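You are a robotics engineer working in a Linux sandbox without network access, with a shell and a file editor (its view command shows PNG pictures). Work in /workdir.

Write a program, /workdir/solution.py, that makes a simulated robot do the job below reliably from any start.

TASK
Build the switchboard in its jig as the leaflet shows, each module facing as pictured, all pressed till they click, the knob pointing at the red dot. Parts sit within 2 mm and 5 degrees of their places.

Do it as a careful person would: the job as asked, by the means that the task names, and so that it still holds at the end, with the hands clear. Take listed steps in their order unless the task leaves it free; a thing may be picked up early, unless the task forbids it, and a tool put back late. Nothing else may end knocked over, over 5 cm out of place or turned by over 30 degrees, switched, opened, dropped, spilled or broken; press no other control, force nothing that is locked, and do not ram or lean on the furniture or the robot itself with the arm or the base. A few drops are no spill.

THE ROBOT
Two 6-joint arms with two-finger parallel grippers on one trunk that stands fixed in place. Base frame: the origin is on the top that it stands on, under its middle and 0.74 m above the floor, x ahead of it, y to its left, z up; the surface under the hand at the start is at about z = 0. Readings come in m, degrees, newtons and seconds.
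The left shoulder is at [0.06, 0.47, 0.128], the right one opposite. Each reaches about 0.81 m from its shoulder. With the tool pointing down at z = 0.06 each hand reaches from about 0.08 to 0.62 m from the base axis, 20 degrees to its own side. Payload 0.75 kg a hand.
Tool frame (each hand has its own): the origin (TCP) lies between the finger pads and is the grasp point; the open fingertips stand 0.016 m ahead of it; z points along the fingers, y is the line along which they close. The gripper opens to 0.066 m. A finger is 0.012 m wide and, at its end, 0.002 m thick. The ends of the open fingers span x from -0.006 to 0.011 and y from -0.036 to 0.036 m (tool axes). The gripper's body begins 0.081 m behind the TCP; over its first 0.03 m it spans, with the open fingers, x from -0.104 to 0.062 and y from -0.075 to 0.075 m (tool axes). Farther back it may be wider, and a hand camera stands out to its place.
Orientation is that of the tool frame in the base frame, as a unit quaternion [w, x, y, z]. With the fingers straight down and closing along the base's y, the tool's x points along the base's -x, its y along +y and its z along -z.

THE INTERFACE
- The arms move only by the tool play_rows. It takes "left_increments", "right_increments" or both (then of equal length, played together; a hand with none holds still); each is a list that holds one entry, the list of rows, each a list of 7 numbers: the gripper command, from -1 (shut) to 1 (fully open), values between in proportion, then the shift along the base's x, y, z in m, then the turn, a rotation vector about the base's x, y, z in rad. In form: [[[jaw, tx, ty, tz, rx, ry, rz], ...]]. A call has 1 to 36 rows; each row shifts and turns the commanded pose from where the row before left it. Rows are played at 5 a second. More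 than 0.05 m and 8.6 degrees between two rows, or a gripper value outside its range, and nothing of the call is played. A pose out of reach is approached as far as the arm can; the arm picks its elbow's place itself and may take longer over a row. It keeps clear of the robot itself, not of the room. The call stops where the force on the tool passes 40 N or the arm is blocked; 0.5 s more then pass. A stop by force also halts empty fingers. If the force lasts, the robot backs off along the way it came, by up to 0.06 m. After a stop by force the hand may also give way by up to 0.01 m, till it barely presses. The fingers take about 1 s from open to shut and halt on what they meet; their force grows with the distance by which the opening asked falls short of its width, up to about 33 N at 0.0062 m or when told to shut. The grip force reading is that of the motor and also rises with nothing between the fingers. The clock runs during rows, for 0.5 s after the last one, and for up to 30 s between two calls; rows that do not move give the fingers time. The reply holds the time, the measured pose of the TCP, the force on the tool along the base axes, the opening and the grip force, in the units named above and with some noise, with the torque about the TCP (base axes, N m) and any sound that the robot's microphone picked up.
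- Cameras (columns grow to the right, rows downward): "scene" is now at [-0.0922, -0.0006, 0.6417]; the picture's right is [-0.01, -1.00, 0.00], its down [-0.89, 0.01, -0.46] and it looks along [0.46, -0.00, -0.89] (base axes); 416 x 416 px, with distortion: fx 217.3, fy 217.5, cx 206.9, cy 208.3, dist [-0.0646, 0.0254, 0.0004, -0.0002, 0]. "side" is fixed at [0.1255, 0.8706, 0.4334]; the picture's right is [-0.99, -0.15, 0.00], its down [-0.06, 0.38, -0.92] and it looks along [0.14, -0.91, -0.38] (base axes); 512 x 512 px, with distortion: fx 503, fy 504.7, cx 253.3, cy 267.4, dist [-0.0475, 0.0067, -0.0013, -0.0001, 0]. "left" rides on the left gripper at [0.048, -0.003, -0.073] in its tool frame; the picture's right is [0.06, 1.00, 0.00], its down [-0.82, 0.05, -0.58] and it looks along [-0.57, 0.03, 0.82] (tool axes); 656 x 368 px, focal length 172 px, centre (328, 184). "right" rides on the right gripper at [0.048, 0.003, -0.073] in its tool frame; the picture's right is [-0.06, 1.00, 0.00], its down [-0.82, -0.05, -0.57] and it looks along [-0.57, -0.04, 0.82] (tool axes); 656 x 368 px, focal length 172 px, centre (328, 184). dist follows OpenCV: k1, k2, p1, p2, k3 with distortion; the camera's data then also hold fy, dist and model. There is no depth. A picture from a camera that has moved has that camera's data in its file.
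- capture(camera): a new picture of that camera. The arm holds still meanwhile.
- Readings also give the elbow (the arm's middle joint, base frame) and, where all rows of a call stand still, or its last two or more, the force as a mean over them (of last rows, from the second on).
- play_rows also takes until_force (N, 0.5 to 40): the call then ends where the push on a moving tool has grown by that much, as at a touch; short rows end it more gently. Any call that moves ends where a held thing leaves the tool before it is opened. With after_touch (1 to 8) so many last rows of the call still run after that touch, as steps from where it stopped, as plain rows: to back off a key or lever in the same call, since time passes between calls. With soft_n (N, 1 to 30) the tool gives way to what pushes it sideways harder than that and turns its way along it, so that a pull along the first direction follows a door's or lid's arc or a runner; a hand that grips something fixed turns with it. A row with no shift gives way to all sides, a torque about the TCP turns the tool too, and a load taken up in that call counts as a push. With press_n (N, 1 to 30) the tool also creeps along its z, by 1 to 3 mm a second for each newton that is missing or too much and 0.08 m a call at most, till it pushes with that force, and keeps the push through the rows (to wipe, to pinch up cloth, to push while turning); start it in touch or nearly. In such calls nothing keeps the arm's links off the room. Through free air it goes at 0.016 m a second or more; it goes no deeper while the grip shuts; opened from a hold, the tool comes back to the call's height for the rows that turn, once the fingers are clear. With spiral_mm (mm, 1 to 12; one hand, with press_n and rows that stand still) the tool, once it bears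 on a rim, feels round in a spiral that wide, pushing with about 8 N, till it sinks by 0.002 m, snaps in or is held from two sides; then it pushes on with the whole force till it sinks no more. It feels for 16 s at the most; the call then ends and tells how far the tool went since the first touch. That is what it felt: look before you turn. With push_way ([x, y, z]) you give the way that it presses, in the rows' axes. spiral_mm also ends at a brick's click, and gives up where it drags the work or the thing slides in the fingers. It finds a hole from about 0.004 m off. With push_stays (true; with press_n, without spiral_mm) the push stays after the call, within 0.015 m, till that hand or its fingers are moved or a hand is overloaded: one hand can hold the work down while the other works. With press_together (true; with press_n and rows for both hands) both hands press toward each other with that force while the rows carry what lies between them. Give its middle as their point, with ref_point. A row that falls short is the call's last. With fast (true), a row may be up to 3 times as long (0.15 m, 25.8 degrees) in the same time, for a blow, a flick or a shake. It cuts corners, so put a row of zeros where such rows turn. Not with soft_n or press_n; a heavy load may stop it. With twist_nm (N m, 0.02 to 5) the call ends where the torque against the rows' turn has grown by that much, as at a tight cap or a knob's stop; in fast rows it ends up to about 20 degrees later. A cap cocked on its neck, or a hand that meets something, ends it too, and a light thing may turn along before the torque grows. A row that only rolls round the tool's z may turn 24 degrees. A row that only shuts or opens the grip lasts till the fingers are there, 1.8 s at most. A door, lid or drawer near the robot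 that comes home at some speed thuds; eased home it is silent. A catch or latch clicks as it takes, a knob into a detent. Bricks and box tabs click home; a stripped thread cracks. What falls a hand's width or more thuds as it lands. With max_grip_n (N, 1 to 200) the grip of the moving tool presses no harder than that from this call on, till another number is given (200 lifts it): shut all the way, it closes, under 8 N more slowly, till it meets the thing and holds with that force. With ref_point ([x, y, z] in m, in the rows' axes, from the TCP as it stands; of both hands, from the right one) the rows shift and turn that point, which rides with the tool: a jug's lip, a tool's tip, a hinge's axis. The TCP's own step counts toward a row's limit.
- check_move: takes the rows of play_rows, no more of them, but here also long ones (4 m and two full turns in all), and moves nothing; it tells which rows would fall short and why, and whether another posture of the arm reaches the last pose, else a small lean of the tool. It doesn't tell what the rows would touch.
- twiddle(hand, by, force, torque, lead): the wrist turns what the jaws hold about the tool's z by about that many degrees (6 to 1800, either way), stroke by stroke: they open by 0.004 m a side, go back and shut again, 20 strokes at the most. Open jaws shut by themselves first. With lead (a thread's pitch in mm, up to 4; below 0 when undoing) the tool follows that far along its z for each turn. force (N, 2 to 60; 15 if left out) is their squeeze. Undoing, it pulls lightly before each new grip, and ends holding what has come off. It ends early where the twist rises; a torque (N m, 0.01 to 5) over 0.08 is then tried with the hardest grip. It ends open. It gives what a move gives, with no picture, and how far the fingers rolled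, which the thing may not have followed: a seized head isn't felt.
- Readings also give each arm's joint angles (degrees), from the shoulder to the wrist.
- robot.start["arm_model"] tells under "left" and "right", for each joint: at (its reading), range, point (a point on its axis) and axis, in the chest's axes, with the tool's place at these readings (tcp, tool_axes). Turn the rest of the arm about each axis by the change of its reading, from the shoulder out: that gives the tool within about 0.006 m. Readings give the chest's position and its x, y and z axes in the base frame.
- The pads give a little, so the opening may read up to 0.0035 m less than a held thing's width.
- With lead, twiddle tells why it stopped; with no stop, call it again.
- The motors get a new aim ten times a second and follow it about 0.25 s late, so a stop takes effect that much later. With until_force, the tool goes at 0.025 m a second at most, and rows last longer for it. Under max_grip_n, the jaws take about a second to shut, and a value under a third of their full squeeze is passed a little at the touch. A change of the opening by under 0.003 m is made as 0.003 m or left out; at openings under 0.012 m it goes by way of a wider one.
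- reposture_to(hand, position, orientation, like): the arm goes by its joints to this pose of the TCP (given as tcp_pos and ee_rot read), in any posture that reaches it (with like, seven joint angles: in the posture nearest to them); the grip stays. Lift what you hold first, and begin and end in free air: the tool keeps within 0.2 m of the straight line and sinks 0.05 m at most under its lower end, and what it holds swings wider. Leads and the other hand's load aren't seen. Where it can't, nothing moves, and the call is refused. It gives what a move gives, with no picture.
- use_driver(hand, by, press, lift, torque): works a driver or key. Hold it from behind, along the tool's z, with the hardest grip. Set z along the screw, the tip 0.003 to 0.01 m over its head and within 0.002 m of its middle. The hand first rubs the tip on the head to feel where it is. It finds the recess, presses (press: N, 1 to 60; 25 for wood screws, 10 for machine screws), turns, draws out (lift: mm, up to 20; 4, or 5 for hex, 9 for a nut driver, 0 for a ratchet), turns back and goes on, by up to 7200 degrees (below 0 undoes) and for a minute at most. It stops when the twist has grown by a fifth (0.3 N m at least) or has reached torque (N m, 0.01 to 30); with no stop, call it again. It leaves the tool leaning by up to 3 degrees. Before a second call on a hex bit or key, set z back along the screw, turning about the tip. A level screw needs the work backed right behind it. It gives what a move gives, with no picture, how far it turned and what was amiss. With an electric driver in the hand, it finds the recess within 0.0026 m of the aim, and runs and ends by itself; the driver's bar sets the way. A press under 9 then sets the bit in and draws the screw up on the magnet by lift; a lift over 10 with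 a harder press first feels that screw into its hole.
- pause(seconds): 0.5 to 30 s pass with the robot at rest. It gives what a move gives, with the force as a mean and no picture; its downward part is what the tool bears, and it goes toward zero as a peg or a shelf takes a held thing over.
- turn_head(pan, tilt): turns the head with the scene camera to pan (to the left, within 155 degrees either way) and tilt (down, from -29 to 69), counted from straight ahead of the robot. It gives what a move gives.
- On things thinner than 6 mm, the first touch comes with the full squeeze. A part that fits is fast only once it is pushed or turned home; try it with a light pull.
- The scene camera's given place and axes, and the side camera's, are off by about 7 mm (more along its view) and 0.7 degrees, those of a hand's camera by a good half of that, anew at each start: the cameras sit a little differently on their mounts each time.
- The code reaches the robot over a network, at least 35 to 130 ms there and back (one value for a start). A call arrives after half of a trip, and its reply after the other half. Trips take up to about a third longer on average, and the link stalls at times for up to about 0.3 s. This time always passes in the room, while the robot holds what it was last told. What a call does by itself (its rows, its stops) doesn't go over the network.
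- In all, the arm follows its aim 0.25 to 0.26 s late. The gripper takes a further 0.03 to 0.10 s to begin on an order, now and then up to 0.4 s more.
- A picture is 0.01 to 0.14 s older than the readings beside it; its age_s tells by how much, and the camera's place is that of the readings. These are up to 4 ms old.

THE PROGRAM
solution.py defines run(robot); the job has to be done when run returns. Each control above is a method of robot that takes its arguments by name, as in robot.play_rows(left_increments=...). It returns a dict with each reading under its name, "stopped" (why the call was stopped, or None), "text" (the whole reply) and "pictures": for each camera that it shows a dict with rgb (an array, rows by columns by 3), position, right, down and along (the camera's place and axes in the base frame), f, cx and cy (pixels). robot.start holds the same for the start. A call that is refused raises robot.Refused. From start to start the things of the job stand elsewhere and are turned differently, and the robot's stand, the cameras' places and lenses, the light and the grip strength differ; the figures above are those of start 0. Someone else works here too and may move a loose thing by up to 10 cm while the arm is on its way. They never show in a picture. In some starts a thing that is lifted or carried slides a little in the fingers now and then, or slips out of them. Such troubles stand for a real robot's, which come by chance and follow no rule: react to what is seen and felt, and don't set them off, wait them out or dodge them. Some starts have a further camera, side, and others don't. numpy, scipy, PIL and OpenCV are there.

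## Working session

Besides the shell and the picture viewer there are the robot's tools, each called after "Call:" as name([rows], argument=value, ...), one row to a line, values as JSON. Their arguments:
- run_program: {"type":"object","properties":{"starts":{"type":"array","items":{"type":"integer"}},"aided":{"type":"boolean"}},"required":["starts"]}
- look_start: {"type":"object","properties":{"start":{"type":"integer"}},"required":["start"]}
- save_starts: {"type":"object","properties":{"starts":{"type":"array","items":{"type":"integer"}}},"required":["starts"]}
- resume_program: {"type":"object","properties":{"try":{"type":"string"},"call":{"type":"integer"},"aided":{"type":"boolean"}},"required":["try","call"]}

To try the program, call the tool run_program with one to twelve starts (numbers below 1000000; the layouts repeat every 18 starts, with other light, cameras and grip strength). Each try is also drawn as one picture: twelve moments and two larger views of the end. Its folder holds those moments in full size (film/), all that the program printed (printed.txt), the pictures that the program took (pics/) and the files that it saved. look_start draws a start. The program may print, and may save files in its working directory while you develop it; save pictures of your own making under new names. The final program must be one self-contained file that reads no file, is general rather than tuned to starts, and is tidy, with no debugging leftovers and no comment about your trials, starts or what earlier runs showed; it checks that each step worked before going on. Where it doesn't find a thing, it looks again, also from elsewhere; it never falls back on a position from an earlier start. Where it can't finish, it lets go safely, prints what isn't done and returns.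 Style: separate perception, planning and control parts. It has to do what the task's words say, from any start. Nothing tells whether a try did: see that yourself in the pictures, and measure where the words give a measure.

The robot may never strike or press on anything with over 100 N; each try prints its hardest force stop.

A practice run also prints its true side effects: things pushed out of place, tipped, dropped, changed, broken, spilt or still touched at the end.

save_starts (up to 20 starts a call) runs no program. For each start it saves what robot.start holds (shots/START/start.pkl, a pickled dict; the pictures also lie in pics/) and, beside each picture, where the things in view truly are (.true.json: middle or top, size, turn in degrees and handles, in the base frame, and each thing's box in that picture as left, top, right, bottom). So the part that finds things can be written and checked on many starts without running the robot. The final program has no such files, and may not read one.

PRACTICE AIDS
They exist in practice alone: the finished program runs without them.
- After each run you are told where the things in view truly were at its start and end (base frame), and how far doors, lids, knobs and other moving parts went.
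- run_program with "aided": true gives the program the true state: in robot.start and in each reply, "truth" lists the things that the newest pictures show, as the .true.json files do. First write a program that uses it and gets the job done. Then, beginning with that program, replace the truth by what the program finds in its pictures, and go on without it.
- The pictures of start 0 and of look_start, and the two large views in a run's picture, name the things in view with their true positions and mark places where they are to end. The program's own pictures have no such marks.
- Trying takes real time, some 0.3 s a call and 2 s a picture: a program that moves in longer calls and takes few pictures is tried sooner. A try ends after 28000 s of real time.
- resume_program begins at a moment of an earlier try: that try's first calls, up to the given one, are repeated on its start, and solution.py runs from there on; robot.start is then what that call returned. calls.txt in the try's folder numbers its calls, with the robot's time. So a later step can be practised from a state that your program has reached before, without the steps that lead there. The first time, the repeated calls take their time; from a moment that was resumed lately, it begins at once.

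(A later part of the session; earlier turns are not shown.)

```bash
cd /workdir; cat src/g1_planning.py
```

```text
# ======================================================================================
# Planning: the room to move in
# ======================================================================================

EASY_REACH, LEAST_STEADY_ELBOW, AMPLE_ROOM = 0.585, 50 * DEG, 40 * MM
DOWN = np.diag([-1.0, 1.0, -1.0])


def hand_balls(opening):
    """Balls (x, y, z, radius) in the tool frame round the fingers, and round the rest of the hand."""
    half = opening / 2 / MM
    finger = [(0.5, 1, 14, 3), (6.5, 1, 14, 3), (-1, 3, 8, 5), (6.5, 3, 8, 5), (-3, 5.5, 0, 7), (7, 5.5, 0, 7),
              (-5, 9, -12, 10), (7, 9, -12, 10), (0, 12, -26, 18)]
    fingers = [(x, side * (half + y), z, radius) for x, y, z, radius in finger for side in (1, -1)]
    body = [(0, side * (half + 18), -50, 25) for side in (1, -1)] + [(0, y, -92, 30) for y in (-55, -20, 20, 55)]
    body += [(46, 0, -84, 26), (-50, 0, -102, 28), (-85, 0, -102, 30), (0, 0, -140, 48), (0, 0, -195, 48)]
    return np.array(fingers) * MM, np.array(body) * MM


def part_balls(shape, frame):
    """Balls that fill a part's box closely enough that no other part fits between them."""
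    axes = [np.linspace(-half, half, 2 + int(half / (15 * MM))) for half in shape.half]
    points = np.stack(np.meshgrid(*axes), axis=-1).reshape(-1, 3) + shape.centre
    return np.c_[carry(frame, points), np.full(len(points), 6 * MM)]


def place_balls(frames, balls):
    return balls[:, :3] @ np.swapaxes(frames[:, :3, :3], 1, 2) + frames[:, None, :3, 3]


def gap(centres, radii, prisms):
    """For each row of balls, its least distance from the prisms, up to ample room."""
    gaps = np.full(centres.shape[:2], AMPLE_ROOM)
    radii = np.broadcast_to(radii, gaps.shape)
    for prism in prisms:
        low, high = prism.corners.min(0) - AMPLE_ROOM, prism.corners.max(0) + AMPLE_ROOM
        near = centres[..., 2] - radii < high[2]
        for axis in (0, 1):
            near &= (centres[..., axis] - radii < high[axis]) & (centres[..., axis] + radii > low[axis])
        gaps[near] = np.minimum(gaps[near], prism.distance(centres[near]) - radii[near])
    return gaps.min(axis=1)


def strain(margins):
    """The cost of coming near the ends of the joints' ranges; infinite beyond them."""
    ease = np.array([3, 8, 8, 8, 8, 8]) * DEG
    return np.where(margins.min(axis=-1) > 0, np.exp(-np.abs(margins) / ease).sum(axis=-1), np.inf)


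def row_path(model, corners):
    """Joints, a row apart, through some corners: rounded, and gentle at both ends."""
    fine = np.vstack([np.linspace(a, b, 12, endpoint=False) for a, b in zip(corners, corners[1:])] + [corners[-1]])
    tools = model.tool(fine)
    steps = difference(tools[1:], tools[:-1])
    rows = np.maximum(np.linalg.norm(steps[:, :3], axis=1) / (38 * MM), np.linalg.norm(steps[:, 3:], axis=1) / (7.5 * DEG))
    clock = np.r_[0, np.cumsum(rows)]
    ticks = np.linspace(0, clock[-1], int(clock[-1]) + 2)
    path = np.stack([np.interp(ticks, clock, joint) for joint in fine.T], axis=1)
    path = np.vstack([path[:1], path, path[-1:], path[-1:]])
    return (path[:-2] + path[1:-1] + path[2:]) / 3


class Room:
    """The room that an arm has among prisms; only its fingers and load may come near the touchable ones."""

    def __init__(self, arm, prisms, touchable=()):
        self.arm, self.prisms, self.touchable = arm, list(prisms), list(touchable)

    def raised(self, tools, rise):
        """Tool poses lifted by so much, and drawn in where they would leave the arm's reach."""
        chain = self.arm.chain
        tools = shifted(tools, np.multiply.outer(rise, Z))
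        wrist = tools[..., :3, 3] - chain.hand * tools[..., :3, 2] - chain.shoulder
        level = wrist * (1, 1, 0)
        excess = np.linalg.norm(level, axis=-1) - np.sqrt(np.maximum(EASY_REACH ** 2 - wrist[..., 2] ** 2, 0))
        return shifted(tools, -np.clip(excess, 0, rise)[..., None] * unit(level))

    def clearance(self, joints, opening, load=None):
        """For an array of joints, how far the hand, its load and the forearm stay from everything."""
        chain, tools = self.arm.chain, self.arm.model.tool(joints)
        fingers, body = hand_balls(opening)
        fingers = fingers if load is None else np.vstack([fingers, load])
        upper, fore, _ = chain.links(joints)
        forearm = chain.shoulder + upper[:, None] + np.linspace(0.2, 0.8, 4)[:, None] * fore[:, None]
        hand = place_balls(tools, body)
        share = np.clip(np.einsum("nbi,ni->nb", hand - chain.shoulder, upper) / chain.upper ** 2, 0, 1)
        from_upper_arm = np.linalg.norm(hand - chain.shoulder - share[..., None] * upper[:, None], axis=2) - 35 * MM
        return np.min([gap(place_balls(tools, fingers), fingers[:, 3], self.prisms),
                       gap(hand, body[:, 3], self.prisms + self.touchable), gap(forearm, 45 * MM, self.prisms),
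                       (np.minimum(hand[..., 2], from_upper_arm) - body[:, 3]).min(axis=1)], axis=0)

    def cost(self, tools, opening, margin=0.0):
        """How awkward and how cramped each of an array of tool poses is; infinite if impossible."""
        joints = self.arm.model.joints(tools)
        cost = strain(self.arm.chain.margins(joints))
        for barred in self.arm.barred:
            cost += 3 * np.exp(-np.sum(((joints - barred) / (12 * DEG)) ** 2, axis=-1))
        possible = np.isfinite(cost)
        if possible.any():
            room = self.clearance(joints[possible], opening) - margin
            cost[possible] += np.where(room > 0, 2 * np.exp(-np.abs(room) / (7 * MM)), np.inf)
        return cost

    def route(self, goal, opening, load=None):
        """The joints, row by row, of a short and clear way to a tool pose; None if there is none."""
        chain, model, ends = self.arm.chain, self.arm.model, np.array([self.arm.tool, goal])
        first, last = self.arm.joints, model.joints(goal)
        least_room = min(2 * MM, self.clearance(np.array([first, last]), opening, load).min() - 2 * MM)
        best, best_cost = None, np.inf
        for height in (0.0, 0.085, 0.12, 0.16, 0.22, 0.3):
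            lifted = self.raised(ends, np.maximum(height - ends[:, 2, 3], 0))
            high = model.joints(lifted)
            middle = model.tool(high.mean(axis=0))
            inward = lifted[:, :3, 3].mean(axis=0) - middle[:3, 3]
            outward = unit((middle[:3, 3] - chain.shoulder) * (1, 1, 0))
            for detour in (0 * inward, inward, inward - 0.08 * outward, 0.08 * outward):
                corners = np.array([first, high[0], model.joints(shifted(middle, detour)), high[1], last])
                corners[1:-1] = np.clip(corners[1:-1], chain.lowest, chain.highest)
                path = row_path(model, corners)
                between = np.vstack([path, (path[1:] + path[:-1]) / 2])
                tools = model.tool(between)
                low = np.vstack([hand_balls(opening)[0]] + ([] if load is None else [load]))
                over_table = (place_balls(tools, low)[..., 2] - low[:, 3]).min(axis=1)
                room = np.minimum(self.clearance(between, opening, load), over_table)
                cost = len(path) + 12 * np.sum(np.exp(-np.minimum(room, AMPLE_ROOM) / (7 * MM)))
                if room.min() > least_room and cost < best_cost:
                    best, best_cost = path, cost
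            if best is not None and best_cost < 1.3 * len(best):
                break
        return best


def look_pose(rooms, place):
    """The arm and tool pose from which a place on the table is best seen; None if it cannot be."""
    best, best_cost = None, np.inf
    for room in rooms:
        arm = room.arm
        sideways = np.cross(unit((place - arm.chain.shoulder) * (1, 1, 0)), Z)
        tools, extra = [], []
        for distance in (0.07, 0.1, 0.14):
            for lean in (0, -15, 15, 30):
                rotations = turn(sideways * lean * DEG) @ spin(2, np.arange(0, 360, 30) * DEG) @ DOWN
                tools.extend(pose(place, rotations) @ pose((-0.025, 0, -distance)))
                extra.extend([12 * distance + abs(lean) / 50] * len(rotations))
        tools = np.array(tools)
        travel = np.abs(arm.model.joints(tools) - arm.joints).max(axis=1)
        cost = room.cost(tools, FULL_OPENING, 5 * MM) + extra + 0.15 * travel + 0.4 * arm.parked
        if cost.min() < best_cost:
            best, best_cost = (arm, tools[cost.argmin()]), cost.min()
    return best


def calibration_poses(room, jig):
    """Tool poses, as unlike each other as may be, from which an arm's camera sees the jig."""
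    heading = spin(2, np.arctan2(*(jig[:3, 3] - room.arm.chain.shoulder)[1::-1]))
    poses = []
    for out, aside, height, yaw, roll, pitch in (
            (-0.05, 0, 0.15, 0, 0, 0), (-0.08, 0, 0.13, 0, 0, -25), (-0.06, 0.04, 0.13, 0, -25, 0),
            (-0.03, 0.03, 0.11, 80, 0, 0), (-0.06, -0.04, 0.13, -30, 25, 0), (-0.04, -0.03, 0.12, -80, 0, 0),
            (-0.01, 0, 0.10, -150, 0, -10)):
        rotation = heading @ turn(np.array([roll, pitch, 0]) * DEG) @ spin(2, yaw * DEG) @ DOWN
        options = np.array([pose(jig[:3, 3] + heading @ (out - back, aside, height + up), rotation)
                            for back, up in ((0, 0), (0.03, 0), (0.06, 0), (0.03, 0.04), (0.1, 0.02))])
        poses.extend(options[room.cost(options, FULL_OPENING, 20 * MM) < 1.5][:1])
    return poses


# ======================================================================================
# Planning: how to hold each part, and the moves that take it to its seat
# ======================================================================================

STANDOFF, LIFT, CARRYING_HEIGHT = 60 * MM, 40 * MM, 85 * MM
REGRASP_COST = 1.2


class Grasp:
    """A tool pose in a part's frame, and the turns of the part in its seat for which it will do."""

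    def __init__(self, tool, width, opening, seat_turns):
        self.tool, self.width, self.opening, self.seat_turns = tool, width, opening, seat_turns

    def as_taken(self, tool):
        """This grasp when made with the tool at another pose: the fingers square and centre the part."""
        pinch = self.tool @ PINCH
        slip = difference(inverse(pinch) @ tool @ PINCH, np.eye(4)) * (1, 0, 1, 0, 1, 0)
        return Grasp(pinch @ moved(np.eye(4), slip) @ inverse(PINCH), self.width, self.opening, self.seat_turns)


def pinches(point, closing, leans, width, opening, seat_turns=()):
    """Grasps with the fingertips by a point (mm), closing along y as turned by closing, leaning about that line."""
    grasps = []
    for lean in leans:
        for flip in (0, np.pi):
            rotation = closing @ spin(1, lean * DEG) @ spin(2, flip) @ DOWN
            tool = pose(np.multiply(point, MM) + 1.5 * MM * rotation[:, 2], rotation) @ inverse(PINCH)
            grasps.append(Grasp(tool, width * MM, opening * MM, seat_turns if abs(lean) <= 15 else ()))
    return grasps


@cache
def grasps_for(kind):
    along_x, along_y, along_z = spin(2, np.pi / 2), np.eye(3), spin(0, np.pi / 2)
    slight = (0, 15, -15)
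    steep = tuple(side * lean for lean in (31, 38, 46, 53, 60, 88, 128, 140) for side in (1, -1)) + (180,)
    slanted = (0, 20, -20, 35, -35, 50, -50)
    if kind == "grid":
        end, rail = (GRID_SIZE[0] - 8 * PITCH + DIVIDER) / 2, (GRID_SIZE[1] - SLOT_DEPTH) / 2
        return (pinches((-PITCH / 2, 0, 4.5), along_x, slight + slanted[3:], PITCH + DIVIDER, 44, (0,))
                + [grasp for x in span(GRID_SIZE[0] - end) for grasp in pinches((x, 0, 4.5), along_x, slanted, end, 30)]
                + [grasp for y in span(GRID_SIZE[1] - rail) for grasp in pinches((PITCH, y, 4.5), along_y, slanted, rail, 36)])
    if kind == "plate":
        end, rail = np.subtract(PLATE_SIZE[:2], PLATE_WINDOW) / 2
        return ([grasp for x, seat_turn in ((8, 0), (-8, np.pi)) for y in span(PLATE_SIZE[1] - rail)
                 for grasp in pinches((x, y, 6.0), along_y, slight + slanted[3:], rail, 40, (seat_turn,))]
                + [grasp for x in span(PLATE_SIZE[0] - end) for grasp in pinches((x, 0, 4.5), along_x, slanted, end, 36)])
    if kind == "knob":
        return ([grasp for yaw in np.arange(0, 180, 30) * DEG
                 for grasp in pinches((0, 0, 5.5), spin(2, yaw), slight + slanted[3:], KNOB_WIDTH, 45, (0,))]
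                + pinches((0, 0, KNOB_HEIGHT / 2), along_y, steep, KNOB_WIDTH, 45))
    width, seat_turns = NARROW if kind in NARROW_KINDS else WIDE, (0, np.pi) if kind == "pilot" else (0,)
    grasps = (pinches((0, 0, 22.5), along_y, slight + steep, MODULE_LENGTH, 58, seat_turns)
              + pinches((0, 0, 22.5), along_x, slight + steep, width, width + 13))
    endways = [side * 90 + lean for side in (1, -1) for lean in slanted]
    return grasps + (pinches((0, 0, 16.2), along_z, endways, 32.4, 48) if width == NARROW else [])


def grasp_as_held(kind, tool):
    """The grasp for a tool pose seen in a part's frame; it will not do for seating if far from all planned ones."""
    grasps = grasps_for(kind)
    slips = [difference(tool @ PINCH, grasp.tool @ PINCH) / np.repeat([5 * MM, 16 * DEG], 3) for grasp in grasps]
    nearest = int(np.argmin(np.linalg.norm(slips, axis=1)))
    planned = grasps[nearest]
    return Grasp(tool, planned.width, planned.opening, planned.seat_turns if length(slips[nearest]) < 1.2 else ())


class MovePlanner:
    """Finds the cheapest chain of moves from where a part is to its seat, by way of free places."""

    def __init__(self, bench, part, seat):
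        self.bench, self.part, self.seat = bench, part, seat
        self.rooms = [bench.room(arm, part) for arm in bench.arms]
        self.choices = [(room, grasp) for room in self.rooms for grasp in grasps_for(part.kind)]

    def first_grasp(self):
        """The arm and the grasp to pick the part up with, or None."""
        rooms = {room: self.bench.room(room.arm, self.part, at_board=self.bench.on_board(self.part)) for room in self.rooms}
        picking = np.array([self._handling(rooms[room], grasp, self.part.frame[None])[0] for room, grasp in self.choices])
        for choice, _ in self._search(picking):
            return choice[0].arm, choice[1]
        return None

    def destination(self, arm, grasp):
        """Where an arm should take the part that it holds so: the seat, a resting pose, or None."""
        self.choices.append((self.bench.room(arm, self.part), grasp))
        picking = np.r_[np.full(len(self.choices) - 1, np.inf), 0]
        found = [target for _, target in self._search(picking)]
        self.choices.pop()
        return found[0] if found else None

    def resting_pose(self, arm, grasp):
        """Any pose in which an arm can put down the part that it holds so, or None."""
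        frames, detours = self._stops(RESTS, 60)
        cost = self._handling(self.bench.room(arm, self.part), grasp, frames) + detours
        return frames[cost.argmin()] if np.isfinite(cost).any() else None

    def _search(self, picking):
        """The best first choice and its target, in a list that is empty if there is none."""
        seating, seats = zip(*(self._seating(room.arm, grasp) for room, grasp in self.choices))
        best, best_cost = [], np.inf
        stages = (((), 0, REGRASP_COST + 0.3), (("upright",), 45, 2 * REGRASP_COST + 1.0),
                  (("upright", "left side", "right side"), 70, np.inf))
        for rests, count, good_enough in stages:
            to_go, targets = np.array(seating), list(seats)
            if rests:
                frames, detours = self._stops(rests if self.part.shape.radius < 0.05 else rests[:1], count)
                useful = np.isfinite(np.minimum(picking, seating)) | (len(rests) > 1)
                handling = np.array([self._handling(*choice, frames) if wanted else np.full(len(frames), np.inf)
                                     for choice, wanted in zip(self.choices, useful)])
                for _ in range(3 if len(frames) else 0):
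                    by_stop = handling + detours + REGRASP_COST + (handling + to_go[:, None]).min(axis=0)
                    for index in np.flatnonzero(by_stop.min(axis=1) < to_go):
                        to_go[index], targets[index] = by_stop[index].min(), frames[by_stop[index].argmin()]
            index = np.argmin(picking + to_go)
            if picking[index] + to_go[index] < best_cost:
                best, best_cost = [(self.choices[index], targets[index])], picking[index] + to_go[index]
            if best_cost < good_enough:
                break
        return best

    def _stops(self, rests, count):
        """Resting poses at the free places that are least out of the way, and the cost of each detour."""
        places, prisms = self.bench.places, self.rooms[0].prisms
        free = gap(places[:, None] + 0.02 * Z, min(self.part.shape.half[:2]) + 30 * MM, prisms) > 0
        detours = (np.linalg.norm(places - self.seat[:3, 3], axis=1)
                   + 0.5 * np.linalg.norm(places - self.part.frame[:3, 3], axis=1))
        yaws = np.arange(0, 360, 30) * DEG
        chosen = np.flatnonzero(free)[np.argsort(detours[free])[:count]]
        frames = np.array([resting(self.part.kind, rest, places[index], yaws) for index in chosen for rest in rests])
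        frames, balls = frames.reshape(-1, 4, 4), part_balls(self.part.shape, np.eye(4))
        clear = gap(place_balls(frames, balls), balls[:, 3], prisms) > 15 * MM
        return frames[clear], np.repeat(detours[chosen], len(rests) * len(yaws))[clear]

    @staticmethod
    def _handling(room, grasp, frames):
        """The cost of picking up or putting down a part at each of these poses."""
        tools = frames @ grasp.tool
        cost = np.where(tools[:, 2, 2] < -np.cos(62 * DEG), 0.25 * (1 + tools[:, 2, 2]), np.inf)
        for share, poses in ((0.6, tools), (0.2, tools @ pose(-STANDOFF * Z)), (0.2, room.raised(tools, LIFT))):
            possible = np.isfinite(cost)
            if possible.any():
                cost[possible] += share * room.cost(poses[possible], grasp.opening)
        return cost

    def _seating(self, arm, grasp):
        """The cost of seating the part with a grasp, and the part's pose in its seat."""
        options = [(np.inf, None)]
        for seat_turn in grasp.seat_turns:
            room, seat = self.bench.room(arm, self.part, at_board=True), self.seat @ flat_pose(0, 0, 0, seat_turn)
            tool = seat @ grasp.tool
            above = room.cost(room.raised(tool, CARRYING_HEIGHT - seat[2, 3])[None], grasp.opening)[0]
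            if np.isfinite(above):
                entering = ENTRIES[self.part.kind].best_way(room, seat, grasp)[0]
                options.append((0.3 * above + 0.7 * entering + 2.3 * length(tool[:2, 2]), seat))
        return min(options, key=lambda option: option[0])


# ======================================================================================
# Planning: the order of the job, and how each part is led into its seat
# ======================================================================================

GRID_TOP = RAIL_TOP + GRID_SIZE[2]
MODULE_SEAT = GRID_TOP - BODY_HEIGHT
STEPS = [("grid", 0.0, RAIL_TOP), ("pilot", -3.5 * PITCH, MODULE_SEAT), ("rocker", -2.5 * PITCH, MODULE_SEAT),
         ("rocker", -1.5 * PITCH, MODULE_SEAT), ("rocker", -0.5 * PITCH, MODULE_SEAT),
         ("regulator", PITCH, MODULE_SEAT), ("outlet", 3 * PITCH, MODULE_SEAT), ("plate", 0.0, GRID_TOP),
         ("knob", PITCH, MODULE_SEAT + MODULE_HEIGHT + 0.5)]


class Entry:
    """A way into a seat, one corner first: that corner dips in well clear, slides home and guides the rest.

    Each key gives, in mm, how far the corner is clear in x and in y and how deep under the rim it is,
    and what share of the rise the opposite edges still have in x and in y. The first keys lie in free air.
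    """

    FREE_KEYS = 4

    def __init__(self, size, rim, rise, keys, sides=(1, -1), is_window=False):
        self.size, self.rim, self.rise, self.is_window = np.array(size), rim, np.array(rise), is_window
        steps = list(keys[:self.FREE_KEYS])
        for key in keys[self.FREE_KEYS:]:
            change = np.abs(np.subtract(key, steps[-1])) * np.r_[1, 1, 0.7, rise]
            steps.extend(np.linspace(steps[-1], key, int(change.max() / 1.3) + 2)[1:])
        self.ways = {corner: np.array([self._pose(np.array(key), np.array(corner)) for key in steps])
                     for corner in product(sides, (1, -1))}

    def _pose(self, key, corner):
        slope = key[3:] * self.rise / self.size * corner
        rotation, low = turn([-slope[1], slope[0], 0]), np.r_[self.size / 2 * corner, 0]
        clear = key[:2] * corner * (1 if self.is_window else -1)
        return pose((low + np.r_[clear, self.rim - key[2]] - rotation @ low) * MM, rotation)

    def best_way(self, room, seat, grasp):
        """The cost of the least awkward way in, and the part's poses along it in its seat's frame.

        A part held to one side goes in with its other side first.
        """
        ways = [way for (_, side), way in self.ways.items() if side * (grasp.tool @ PINCH)[1, 3] < 20 * MM]
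        tools = seat @ np.array([[way[0], way[len(way) // 3 + 1], np.eye(4)] for way in ways]) @ grasp.tool
        cost = room.cost(tools.reshape(-1, 4, 4), grasp.opening).reshape(len(ways), -1).mean(axis=1)
        elbow = room.arm.model.joints(tools)[..., 2].min(axis=1)
        cost += np.exp((LEAST_STEADY_ELBOW - elbow) / (8 * DEG))
        return cost.min(), ways[cost.argmin()]


# Where a module slides, its tilt changes too, so that the wrist makes that move and not the stiff shoulder.
MODULE_KEYS = [(-1, 3.5, -29, 0.9, 1), (-1, 3.5, -18, 0.9, 1), (-1, 3.5, -11, 0.9, 1), (-1, 3.5, -5.5, 0.9, 1),
               (3.3, 3.5, -2.5, 1, 1), (3.3, 3.5, 2.8, 1, 1), (-3, -3, 3.3, 0.82, 0.75),
               (-3, -3, 7.5, 0.35, 0.35), (-1.5, -1.5, 9.5, 0, 0), (0, 0, 12, 0, 0)]
FRAME_KEYS = [(2, 2.5, -24, 1, 1), (2, 2.5, -14, 1, 1), (2, 2.5, -8, 1, 1), (2, 2.5, -3, 1, 1),
              (2, 2.5, 4, 1, 1), (-2.7, 2.5, 4, 0.4, 1), (-2.7, 2.5, 4.5, 0, 1),
              (-1, -2.7, 4.5, 0, 0.8), (-0.5, -1.5, 5.5, 0, 0), (0, 0, 6, 0, 0)]
KNOB_KEYS = [(0, 0, depth, 0, 0) for depth in (-22, -13, -7, -3, 5)]
ENTRIES = {
    "grid": Entry(GRID_SIZE[:2], STOP_TOP - RAIL_TOP, (7, 8), FRAME_KEYS),
    "plate": Entry(PLATE_WINDOW, MODULE_SEAT + MODULE_HEIGHT - GRID_TOP, (7, 7), FRAME_KEYS, is_window=True),
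    "knob": Entry((5.6, 5.6), SHAFT_TOP - MODULE_HEIGHT - 0.5, (0, 0), KNOB_KEYS, is_window=True),
    **{kind: Entry((width - 2 * CAP_OVERHANG, BODY_LENGTH), GRID_TOP - MODULE_SEAT, (rise, 5), MODULE_KEYS, sides)
       for kind, width, rise, sides in (("pilot", NARROW, 3.5, (1, -1)), ("rocker", NARROW, 3.5, (1,)),
                                        ("regulator", WIDE, 5, (1,)), ("outlet", WIDE, 5, (1,)))},
}
```

```bash
cd /workdir; cat src/g2_bench.py src/h_arm.py src/f_chain.py src/e_track.py; cat tmp/rec.py tmp/dev.py
```

```text
# ======================================================================================
# Planning: what is known of the bench
# ======================================================================================

class Speck:
    """A place where a thing of one of some kinds may lie."""

    def __init__(self, place, kinds, score):
        self.middle, self.kinds, self.score = place * (1, 1, 0), kinds, score

    @property
    def hull(self):
        return disc(self.middle[:2] / MM, 70, (0, 38), "white", 8)


class Bench:
    """The fixtures, the jig with what is fitted in it, the loose parts, and the specks not yet looked at."""

    def __init__(self, arms):
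        self.arms = arms
        self.fixtures = [disc((0, 0), 116, (0, 55), "dark", 8), beam((0, 0, 0.03), (-0.25, 0, 0.55), 70)]
        for arm in arms:
            x, y = arm.chain.shoulder[:2] / MM
            self.fixtures += [disc((x, y), 230, (0, 25), "dark", 8), disc((x, y), 145, (0, 85), "dark", 8),
                              disc((x, y), 115, (0, 165), "dark", 8), box((x - 220, x), (y - 75, y + 75), (0, 65), "dark")]
        self.jig, self.board_shape, self.board_prisms = None, SHAPES["jig"], []
        self.places = np.zeros((0, 3))
        self.loose, self.fitted, self.specks = [], [], []

    def set_jig(self, jig, leaflet):
        """Takes the jig with its y axis towards the leaflet, which is the way the board is read."""
        away = carry(inverse(jig.frame), leaflet[:3, 3])[1] < 0
        self.jig = Part("jig", jig.frame @ flat_pose(0, 0, 0, np.pi * away))
        width = span(LEAFLET_SIZE[0] + 20)
        self.fixtures.append(Prism(rectangle(width, (-5, 200)), rectangle(width, (140, 170)), (0, 275), "white", frame=leaflet))
        self.board_prisms = [box(span(JIG_SIZE[0]), span(JIG_SIZE[1]), (0, JIG_SIZE[2]), "wood", frame=self.jig.frame),
                             box(span(232), span(96), (0, STOP_TOP), "wood", frame=self.jig.frame)]

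    def add_fitted(self, part, seat):
        self.loose.remove(part)
        self.fitted.append(Part(part.kind, seat))
        self.board_prisms.append(self.fitted[-1].hull)
        to_jig = inverse(self.jig.frame)
        self.board_shape = Shape([prism.placed(to_jig @ each.frame)
                                  for each in [self.jig] + self.fitted for prism in each.shape.prisms], 3.0)

    def forget(self, part):
        """Gives up a part's pose, keeping its place as the first to look at."""
        if part in self.loose:
            self.loose.remove(part)
            self.specks.append(Speck(part.middle, MODULE_KINDS if part.kind in MODULE_KINDS else (part.kind,), 2.0))

    def missing(self):
        """The kinds of which not all parts are accounted for."""
        known = [part.kind for part in self.loose + self.fitted]
        wanted = [step[0] for step in STEPS]
        return {kind for kind in wanted if known.count(kind) < wanted.count(kind)}

    def on_board(self, part):
        return self.jig.hull.distance(part.middle * (1, 1, 0) + 0.01 * Z) < 0

    def solids(self, without=None):
        """Shapes and poses of the known things, as a camera would see them."""
        return [part.solid for part in [self.jig] + self.fitted + self.loose if part is not without]

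    def cover(self):
        """Prisms round everything known."""
        return (self.fixtures + self.board_prisms + [part.hull for part in self.loose]
                + [prism for arm in self.arms if arm.parked for prism in arm.prisms()])

    def room(self, arm, without=None, at_board=False):
        things = [part for part in self.loose if part is not without] + [speck for speck in self.specks if speck.score > 0.3]
        prisms = (self.fixtures + [thing.hull for thing in things]
                  + [prism for other in self.arms if other is not arm and other.parked for prism in other.prisms()])
        return Room(arm, prisms, self.board_prisms) if at_board else Room(arm, prisms + self.board_prisms)
# ======================================================================================
# Control: moving an arm whose joints are soft and have friction
# ======================================================================================

MOST_ROWS, LONGEST_ROW, WIDEST_ROW = 36, 48 * MM, 8.4 * DEG


class Mishap(Exception):
    """Something went otherwise than planned; the step can be tried again."""


class Unfinished(Exception):
    """The job cannot go on."""


class Arm:
    """Aims each motor beyond its goal by the joint's sag and play, and corrects by the readings."""

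    SAG = np.array([0, -1.75, -0.62, -0.35, -0.25, 0]) * DEG
    PLAY = np.array([0.13, 0.62, 0.30, 0.15, 0.17, 0.15]) * DEG
    PLAY_UNDER_LOAD = np.array([0, 0.68, 0, 0, 0, 0]) * DEG

    def __init__(self, robot, side):
        self.robot, self.side = robot, side
        self.chain = Chain(robot.start, side)
        self.model = ArmModel(self.chain)
        self.jaw, self.parked, self.clicks = FULL_OPENING, False, 0
        self.part, self.grasp, self.barred = None, None, []
        self._read(robot.start)
        drawn = robot.start["arm_model"][side]
        axes = Rotation.from_matrix(np.transpose(drawn["tool_axes"])).as_matrix()
        self.stated_mount = inverse(pose(robot.start[side + "_tcp_pos"], axes)) @ View(robot.start["pictures"][side]).frame
        self.mount = self.stated_mount
        self.slack, self.bias = np.zeros(6), np.zeros(6)
        self.aim = self.joints + self._lead(self.joints, self.slack)

    @property
    def tool(self):
        """The true pose of the tool."""
        return self.model.tool(self.joints)

    @property
    def has_hold(self):
        """Whether the fingers are still kept apart by the part that they took."""
        return self.part is not None and self.opening > self.grasp.width - 7 * MM

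    def prisms(self):
        """The arm as it stands, for the other arm to avoid."""
        upper, fore, _ = self.chain.links(self.joints)
        elbow = self.chain.shoulder + upper
        return [beam(self.chain.shoulder, elbow, 75), beam(elbow, elbow + fore, 75),
                box((-104, 66), span(160), (-240, FINGER_TIP), "finger", frame=self.tool)]

    def _read(self, reply):
        w, x, y, z = reply[self.side + "_ee_rot"]
        self.joints = self.chain.solve(pose(reply[self.side + "_tcp_pos"], Rotation.from_quat([x, y, z, w]).as_matrix()))
        self.opening, self.clock = reply[self.side + "_grip_width"], reply["clock"]
        self.force = np.array(reply.get(self.side + "_mean force", reply[self.side + "_force"]))

    def _play(self, joints):
        return self.PLAY + self.PLAY_UNDER_LOAD * np.abs(self.chain.loads(joints))

    def _lead(self, joints, slack):
        """How far the motors must aim beyond the joints, with the slack (-1 to 1) taken up."""
        return self.SAG * self.chain.loads(joints) + slack * self._play(joints) + self.bias

    def _feel_slack(self):
        self.slack = np.clip((self.aim - self.joints - self._lead(self.joints, 0)) / self._play(self.joints), -1, 1)

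    def _send(self, aims, rest, **options):
        """Plays the rows that take the motors through these aims. If they fail, their goal is barred."""
        frames = [self.chain.forward(self.aim)]
        for frame in self.chain.forward(np.reshape(aims, (-1, 6))):
            frames.extend(straight_path(frames[-1], frame, LONGEST_ROW, WIDEST_ROW))
        frames = np.array(frames + frames[-1:] * rest)
        jaw = 2 * self.jaw / FULL_OPENING - 1
        rows = [[jaw, *step] for step in difference(frames[1:], frames[:-1]).tolist()]
        for first in range(0, len(rows), MOST_ROWS):
            reply = self.robot.play_rows(**{self.side + "_increments": [rows[first:first + MOST_ROWS]]}, **options)
            self._read(reply)
            self.clicks += any(sound in str(reply.get("heard")) for sound in ("snap", "click"))
            if reply["stopped"] or "out of reach" in reply["text"]:
                self.aim = self.joints + self._lead(self.joints, 0)
                self._feel_slack()
                self.barred.append(self.chain.solve(frames[-1]))
                raise Mishap(f"the {self.side} arm " + ("was stopped" if reply["stopped"] else "fell short"))
        self.aim = self.chain.solve(frames[-1])

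    def follow_joints(self, path, rest=0, free=True, **options):
        """Takes the joints along a path, a row for each entry; free says that nothing is in the way."""
        aims, previous, slack = [], self.joints, self.slack
        for joints in path:
            step = joints - previous
            slack = slack + np.minimum(np.abs(step) / (0.4 * self.PLAY), 1) * (np.sign(step) - slack)
            aims.append(joints + self._lead(joints, slack))
            previous = joints
        self._send(aims, rest, **options)
        if free:
            self.slack = slack
            self.bias = self.bias + self.aim - self.joints - self._lead(self.joints, slack)
        else:
            self._feel_slack()

    def follow(self, path, **options):
        """Takes the tool through some poses, slowly enough that no joint is set swinging."""
        corners, rows = np.vstack([self.joints, self.model.joints(np.array(path))]), []
        for start, end in zip(corners, corners[1:]):
            rows.extend(np.linspace(start, end, int(np.abs(end - start).max() / (6.1 * DEG)) + 2)[1:])
        self.follow_joints(rows, **options)

    def go(self, target, stride=25 * MM, **options):
        self.follow(straight_path(self.tool, target, stride), **options)

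    def set_jaw(self, opening, rest=1, **options):
        self.jaw = float(np.clip(opening, 0, FULL_OPENING))
        self._send([], rest, **options)
        self._feel_slack()

    def capture(self):
        picture = self.robot.capture(camera=self.side)["pictures"][self.side]
        self.joints = self.chain.solve(View(picture).frame @ inverse(self.stated_mount))
        self._feel_slack()
        return picture

    def view(self, picture):
        view = View(picture, self.tool @ self.mount)
        hide_fingers(view, self.tool, self.opening)
        return view

    def look(self):
        return self.view(self.capture())
# ======================================================================================
# Kinematics: the arms as drawn, and as the hand cameras show them to be
# ======================================================================================

def spin(axis, angles):
    """Rotation matrices about the x, y or z axis (0, 1, 2) for an array of angles."""
    angles = np.asarray(angles, float)
    i, j = (axis + 1) % 3, (axis + 2) % 3
    matrices = np.zeros(angles.shape + (3, 3))
    matrices[..., axis, axis] = 1
    matrices[..., i, i] = matrices[..., j, j] = np.cos(angles)
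    matrices[..., j, i], matrices[..., i, j] = np.sin(angles), -np.sin(angles)
    return matrices


class Chain:
    """One arm. Its joints: heading, shoulder, elbow, forearm roll, wrist pitch and wrist roll."""

    def __init__(self, start, side):
        model = start["arm_model"][side]
        points = np.array(model["point"] + [model["tcp"]]) + start["chest position"]
        self.shoulder = points[1]
        self.upper, self.fore, self.hand = (length(points[j] - points[i]) for i, j in ((1, 3), (3, 5), (5, 7)))
        outward, inward = 62, 75
        self.lowest = np.array([-(inward if side == "left" else outward), -175, 23, -110, 20, -167]) * DEG
        self.highest = np.array([outward if side == "left" else inward, -13, 158, 110, 119, 167]) * DEG

    def margins(self, joints):
        """How far each joint is from the nearer end of its range; negative beyond it."""
        return np.minimum(joints - self.lowest, self.highest - joints)

    def links(self, joints):
        """The upper arm and the forearm as vectors, and the tool's rotation, for arrays of joints."""
        q = np.moveaxis(joints, -1, 0)
        upper = spin(2, q[0]) @ spin(1, q[1])
        fore = upper @ spin(1, q[2])
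        tool = fore @ spin(0, q[3]) @ spin(1, q[4]) @ spin(0, q[5]) @ spin(1, np.pi / 2)
        return self.upper * upper[..., 0], self.fore * fore[..., 0], tool

    def forward(self, joints):
        upper, fore, tool = self.links(joints)
        return pose(self.shoulder + upper + fore + self.hand * tool[..., 2], tool)

    def solve(self, frames):
        """The joints for tool poses, elbow up; a pose out of reach gives a straight elbow."""
        wrist = frames[..., :3, 3] - self.hand * frames[..., :3, 2] - self.shoulder
        heading = np.arctan2(wrist[..., 1], wrist[..., 0])
        out, up = np.hypot(wrist[..., 0], wrist[..., 1]), wrist[..., 2]
        cosine = (out ** 2 + up ** 2 - self.upper ** 2 - self.fore ** 2) / (2 * self.upper * self.fore)
        elbow = np.arccos(np.clip(cosine, -1, 1))
        shoulder = -np.arctan2(up, out) - np.arctan2(self.fore * np.sin(elbow), self.upper + self.fore * np.cos(elbow))
        rest = spin(1, -shoulder - elbow) @ spin(2, -heading) @ frames[..., :3, :3] @ spin(1, -np.pi / 2)
        return np.stack([heading, shoulder, elbow, np.arctan2(rest[..., 1, 0], -rest[..., 2, 0]),
                         np.arccos(np.clip(rest[..., 0, 0], -1, 1)),
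                         np.arctan2(rest[..., 0, 1], rest[..., 0, 2])], axis=-1)

    def loads(self, joints):
        """The torque of the arm's weight about each joint, as a share of the most it can be."""
        q = np.moveaxis(joints, -1, 0)
        slope = q[1] + q[2]
        hand = np.cos(slope) * np.cos(q[4]) - np.sin(slope) * np.sin(q[4]) * np.cos(q[3])
        elbow = 0.85 * np.cos(slope) + 0.15 * hand
        pitch = np.cos(slope) * np.cos(q[4]) * np.cos(q[3]) - np.sin(slope) * np.sin(q[4])
        roll = -np.cos(slope) * np.sin(q[4]) * np.sin(q[3])
        return np.stack([0 * slope, 0.58 * np.cos(q[1]) + 0.42 * elbow, elbow, roll, pitch, 0 * slope], axis=-1)


class ArmModel:
    """Turns an arm's readings into the true pose of its tool, learning from what its camera sees."""

    DOUBT = np.r_[np.full(6, 3 * DEG), np.full(4, 2 * DEG), np.full(6, 8 * MM), np.full(2, 0.5 * DEG)]

    def __init__(self, chain):
        self.chain = chain
        self.errors = np.zeros(len(self.DOUBT))
        self.sightings = []

    def _parts(self, errors):
        """Zero errors of the joints, their bending under load, the base's and the tool's offset."""
        return errors[:6], np.r_[0, errors[6:10], 0], errors[10:13], pose(errors[13:16], turn([*errors[16:], 0]))

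    def tool(self, joints, errors=None):
        zero, bending, base, tip = self._parts(self.errors if errors is None else errors)
        return pose(base) @ self.chain.forward(joints + zero + bending * self.chain.loads(joints)) @ tip

    def joints(self, tools):
        zero, bending, base, tip = self._parts(self.errors)
        joints = self.chain.solve(pose(-base) @ tools @ inverse(tip)) - zero
        return joints - bending * self.chain.loads(joints - bending * self.chain.loads(joints))

    def learn(self, joints, in_tool, expected, doubt):
        """Takes in that a thing seen at in_tool should stand at expected, within a covariance."""
        self.sightings.append((joints, in_tool, expected, np.linalg.inv(np.linalg.cholesky(doubt))))
        joints, in_tool, expected, whitening = (np.array(column) for column in zip(*self.sightings))

        def misfit(errors):
            return np.einsum("nij,nj->ni", whitening, difference(self.tool(joints, errors) @ in_tool, expected))

        for _ in range(3):
            now = misfit(self.errors)
            trust = np.repeat(1 / (1 + np.sum(now ** 2, axis=1) / 25), 6)
            slopes = np.array([(misfit(self.errors + 1e-3 * step) - now).ravel() / 1e-3
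                               for step in np.diag(self.DOUBT)])
            pull = (slopes * trust) @ now.ravel() + self.errors / self.DOUBT
            self.errors -= self.DOUBT * np.linalg.solve((slopes * trust) @ slopes.T + np.eye(len(pull)), pull)
def settled(frame):
    """The pose with its tilt taken out, if it is close to a resting pose."""
    up = frame[:3, :3] @ RESTS[rest_of(frame)][2]
    return pose(frame[:3, 3], turn(np.cross(up, Z)) @ frame[:3, :3]) if up[2] > np.cos(8 * DEG) else frame


def refit(view, part, doubt, reach, others=()):
    """The part as a view shows it within reach of where it was, its marks read anew; or None."""
    sight = unit(part.middle - view.eye)
    across = unit(np.cross(sight, view.frame[:3, 0]))
    best = Part(part.kind, part.frame, 0.6)
    for radius in np.arange(0, reach + 1e-6, 7 * MM):
        for angle in np.linspace(0, 2 * np.pi, 1 + int(radius / (1.2 * MM)), endpoint=False):
            guess = shifted(part.frame, radius * turn(sight * angle) @ across)
            for reaches in [(10, 7, 4, 3, 2)] if radius else [(4, 3, 2), (10, 7, 4, 3, 2)]:
                fit = fit_edges(view, part.shape, guess, doubt, others, reaches)
                if fit.agreement > 0.45:
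                    best = max(best, judged(view, part.kind, fit, others), key=lambda each: each.score)
        if best.score > 0.95:
            break
    if best.frame is part.frame:
        return None
    best = read_marks(view, best, others, loyalty=12)[0]
    fit = fit_edges(view, best.shape, best.frame, doubt, others, (3, 2))
    return Part(best.kind, fit.frame, fit.agreement) if fit.agreement > 0.52 else None


def refit_held(view, part, tool, others=()):
    """The part as a view shows it in the fingers, between which it can only slide and swing; or None.

    Its distance is hard to see there, so that is kept unless the part has plainly slipped.
    """
    pinch = tool @ PINCH
    rotation, lever = pinch[:3, :3], np.cross(part.frame[:3, 3] - pinch[:3, 3], np.eye(3))
    effect = np.block([[rotation, lever @ rotation], [np.zeros((3, 3)), rotation]])
    snug, loose = (effect @ np.diag(np.square(np.r_[shifts * MM, turns * DEG])) @ effect.T
                   for shifts, turns in np.array([[(0.8, 0.5, 0.1), (0.7, 1.2, 0.7)], [(3, 1.5, 3), (2, 4.5, 2)]]))
    best = fit_edges(view, part.shape, part.frame, snug, others, (5, 3, 2))
    if best.agreement < 0.7 or length(difference(best.frame, part.frame)[:3]) > 1.5 * MM:
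        in_pinch, handicap = inverse(pinch) @ part.frame, 0.04
        for x, z, swing in sorted(product((0, -4, 4, -8, 8), (0, -4, 4, 8, 12), (0, -10, 10, -20, 20)), key=length):
            guess = pinch @ pose((x * MM, 0, z * MM), turn(Y * swing * DEG)) @ in_pinch
            fit = fit_edges(view, part.shape, guess, loose, others, (7, 4, 2))
            if fit.agreement > best.agreement + handicap:
                best, handicap = fit, 0.02
            if best.agreement > 0.78:
                break
    return Part(part.kind, best.frame, best.agreement) if best.agreement > 0.52 else None


def find_jig_closely(view, guess, rough):
    """The best fit of the jig in a hand camera's view, from guesses round a pose."""
    doubt = spread(20 * MM, 5 * DEG) if rough else spread(8 * MM, 3 * DEG)
    best = Fit(guess)
    for radius in (0, 15 * MM, 30 * MM):
        for yaw in (0, 6 * DEG, -6 * DEG):
            for angle in np.arange(0, 360, 60 if radius else 360) * DEG:
                step = np.array([radius * np.cos(angle), radius * np.sin(angle), 0, 0, 0, yaw])
                fit = fit_edges(view, SHAPES["jig"], moved(guess, step), doubt, reaches=(12, 8, 5, 3, 2))
                best = max(best, fit, key=lambda each: each.agreement)
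                if best.agreement > 0.88:
                    return best
    return best
import pickle, time
MAX_CALLS, MAX_WALL = 750, 1500
class Recorder:
    def __init__(s, robot, replay=None, upto=0):
        s.robot = robot; s.Refused = robot.Refused; s.t0 = time.time(); s.old = []; s.fresh = 0
        if replay:
            L = [e for e in pickle.load(open(f'/workdir/runs/{replay}/log.pkl', 'rb')) if e[0] != 'note']
            s.start = s.unpack(L[0][2]); s.old = L[1:upto + 1]
        else: s.start = robot.start
        s.log = [('start', {}, s.pack(s.start), 0)]
    def pack(s, r):
        r = dict(r)
        if r.get('pictures'):
            r['pictures'] = {k: {**p, 'rgb': cv2.imencode('.png', np.asarray(p['rgb']))[1].tobytes()} for k, p in r['pictures'].items()}
        return r
    def unpack(s, r):
        r = dict(r)
        if r.get('pictures'): r['pictures'] = {k: {**p, 'rgb': cv2.imdecode(np.frombuffer(p['rgb'], np.uint8), 1)} for k, p in r['pictures'].items()}
        return r
    def note(s, *a): s.log.append(('note', {}, a, time.time() - s.t0))
    def __getattr__(s, name):
        def call(**kw):
            if s.old:
                e = s.old.pop(0); assert e[0] == name, ('replay differs', len(s.log), e[0], name); s.log.append(e)
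                if isinstance(e[2], str): raise s.Refused(e[2])
                return s.unpack(e[2])
            s.fresh += 1
            if s.fresh > MAX_CALLS or time.time() - s.t0 > MAX_WALL: raise SystemExit('dev limit')
            try:
                r = getattr(s.robot, name)(**kw)
            except s.Refused as e:
                s.log.append((name, kw, str(e), time.time() - s.t0)); raise
            s.log.append((name, kw, s.pack(r), time.time() - s.t0)); return r
        return call
    def save(s): pickle.dump(s.log, open('log.pkl', 'wb'))
import traceback, os
REPLAY = globals().get('REPLAY')
_dbg = {'R': None, 'f': None, 'clock': 0}
def mmdeg(d): return np.r_[d[:3]*1000, np.degrees(d[3:])].round(1)
def dbg(*a):
    R = _dbg['R']; n = sum(e[0] != 'note' for e in R.log) - 1
    c = [e[2]["clock"] for e in R.log[-12:] if isinstance(e[2], dict) and "clock" in e[2]]
    print(f'#{n} {c[-1] if c else 0:.0f}s', *a, file=_dbg['f'], flush=True)
def _wrap(owner, name, before=None, after=None):
    old = owner[name] if isinstance(owner, dict) else getattr(owner, name)
    static = not isinstance(owner, dict) and isinstance(owner.__dict__[name], staticmethod)
    def new(*a, **k):
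        if before: before(*a, **k)
        r = old(*a, **k)
        if after: after(r, *a, **k)
        return r
    if isinstance(owner, dict): owner[name] = new
    else: setattr(owner, name, staticmethod(new) if static else new)
def _fr(f): return f'({f[0,3]:.3f},{f[1,3]:.3f},{f[2,3]:.3f}) {rest_of(f)} y{np.degrees(yaw_of(f)):.0f}'
def _shot(view, tag, things): _dbg['R'].note('fit', view.frame, tag, things)
def _after_refit(r, view, part, *a, **k):
    dbg('   refit', part.kind, '->', None if r is None else f'{r.kind} {r.score:.2f} {mmdeg(difference(r.frame, part.frame))}')
    _shot(view, 'refit' if r else 'FAIL', [((r or part).kind, (r or part).frame)])
def _after_rec(r, view, kinds, place, *a, **k):
    dbg('   recognise', place[:2].round(3), '->', None if r is None else f'{r.kind} {r.score:.2f} {_fr(r.frame)}')
    _shot(view, 'rec', [(r.kind, r.frame)] if r else [])
_wrap(globals(), 'refit', after=_after_refit)
def _after_held(r, view, part, tool, *a, **k):
    pinch = tool @ PINCH
    dbg('   held', part.kind, '->', None if r is None else f'{r.score:.2f} slip {mmdeg(difference(inverse(pinch) @ r.frame @ inverse(part.frame) @ pinch, np.eye(4)))}')
    _shot(view, 'refit' if r else 'FAIL', [((r or part).kind, (r or part).frame)])
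_wrap(globals(), 'refit_held', after=_after_held)
_wrap(globals(), 'recognise', after=_after_rec)
_wrap(globals(), 'find_mount', after=lambda r, *a: dbg('mount', round(r[1], 2), mmdeg(difference(r[0], a[1]))))
_wrap(globals(), 'find_jig_closely', after=lambda r, v, g, **k: (dbg('  jig', round(r.agreement, 2), mmdeg(difference(r.frame, g))), _shot(v, 'jig', [('jig', r.frame)])))
_wrap(Scout, 'find_jig', after=lambda r, s: dbg('jig', _fr(s.bench.jig.frame), [(p.kind, _fr(p.frame)) for p in s.bench.loose]))
_wrap(Scout, '_take_in', after=lambda r, s, v: dbg('specks', [(k.kinds[0][:2], *k.middle[:2].round(2).tolist(), round(k.score, 2)) for k in s.bench.specks if k.score > .1]))
_wrap(Scout, '_examine', before=lambda s, v, k: dbg('examine', k.kinds[0], k.middle[:2].round(3), round(k.score, 2)))
_wrap(Scout, 'sight', after=lambda r, s, arm, part, board: dbg('   sight board', mmdeg(difference(r, board)), 'part in board', mmdeg(difference(inverse(r) @ part.frame, np.eye(4)))))
_wrap(Fitter, 'pick', before=lambda s, arm, part, g: dbg('PICK', arm.side, part.kind, _fr(part.frame), f'lean {np.degrees(np.arccos(min(1, -(part.frame @ g.tool)[2, 2]))):.0f} w{g.width * 1000:.0f}'))
_wrap(Fitter, 'put_down', before=lambda s, arm, f: dbg('PUT', arm.side, arm.part.kind, _fr(f)))
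_wrap(Fitter, 'seat', before=lambda s, arm, f: dbg('SEAT', arm.side, arm.part.kind), after=lambda r, *a: dbg('SEATED'))
_wrap(Fitter, '_press', before=lambda *a: dbg(' press'))
_wrap(Fitter, '_push', after=lambda r, arm, home, *a: dbg('  pushed', mmdeg(difference(arm.tool, home)), arm.force, 'clicks', arm.clicks))
_wrap(Fitter, '_let_go', before=lambda arm, o: dbg('  let go', _fr(arm.tool @ inverse(arm.grasp.tool)), arm.force))
_wrap(Arm, 'set_jaw', after=lambda r, arm, o, **k: dbg(f'  jaw {o * 1000:.0f} -> {arm.opening * 1000:.1f}'))
_wrap(Job, '_recover', before=lambda s: dbg('!!! MISHAP', traceback.format_exc().strip().splitlines()[-1], [l.split()[-1] for l in traceback.format_exc().splitlines() if l.startswith('  File') and not l.endswith('new')]))
_plain_run = run
def run(robot):
    np.set_printoptions(suppress=True, linewidth=200, precision=3)
    R = _dbg['R'] = Recorder(robot, *(REPLAY or ())); _dbg['f'] = open(globals().get('DBG', 'dbg.txt'), 'w')
    try: _plain_run(R)
    except BaseException: dbg(traceback.format_exc()); raise
    finally:
        dbg('END', f'cpu {time.process_time():.0f}s')
        if 'DBG' not in globals(): R.save()
def _after_follow(r, arm, path, **k):
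    if _dbg.get('entering') and arm.part:
        b = _dbg['board']; p = inverse(b) @ arm.tool @ inverse(arm.grasp.tool); t = inverse(b) @ np.array(path)[-1] @ inverse(arm.grasp.tool)
        dbg('      step', len(path), 'to z', round(t[2, 3] * 1000, 1), 'err', mmdeg(difference(p, t))[:5], arm.force)
_wrap(Arm, 'follow', after=_after_follow)
_wrap(Fitter, '_enter', before=lambda s, arm, ib, b: _dbg.update(entering=True, board=b), after=lambda *a: _dbg.update(entering=False))
_wrap(Scout, 'sight', after=lambda r, *a: _dbg.update(board=r))
_wrap(Job, '_recover', before=lambda s: _dbg.update(entering=False))
```

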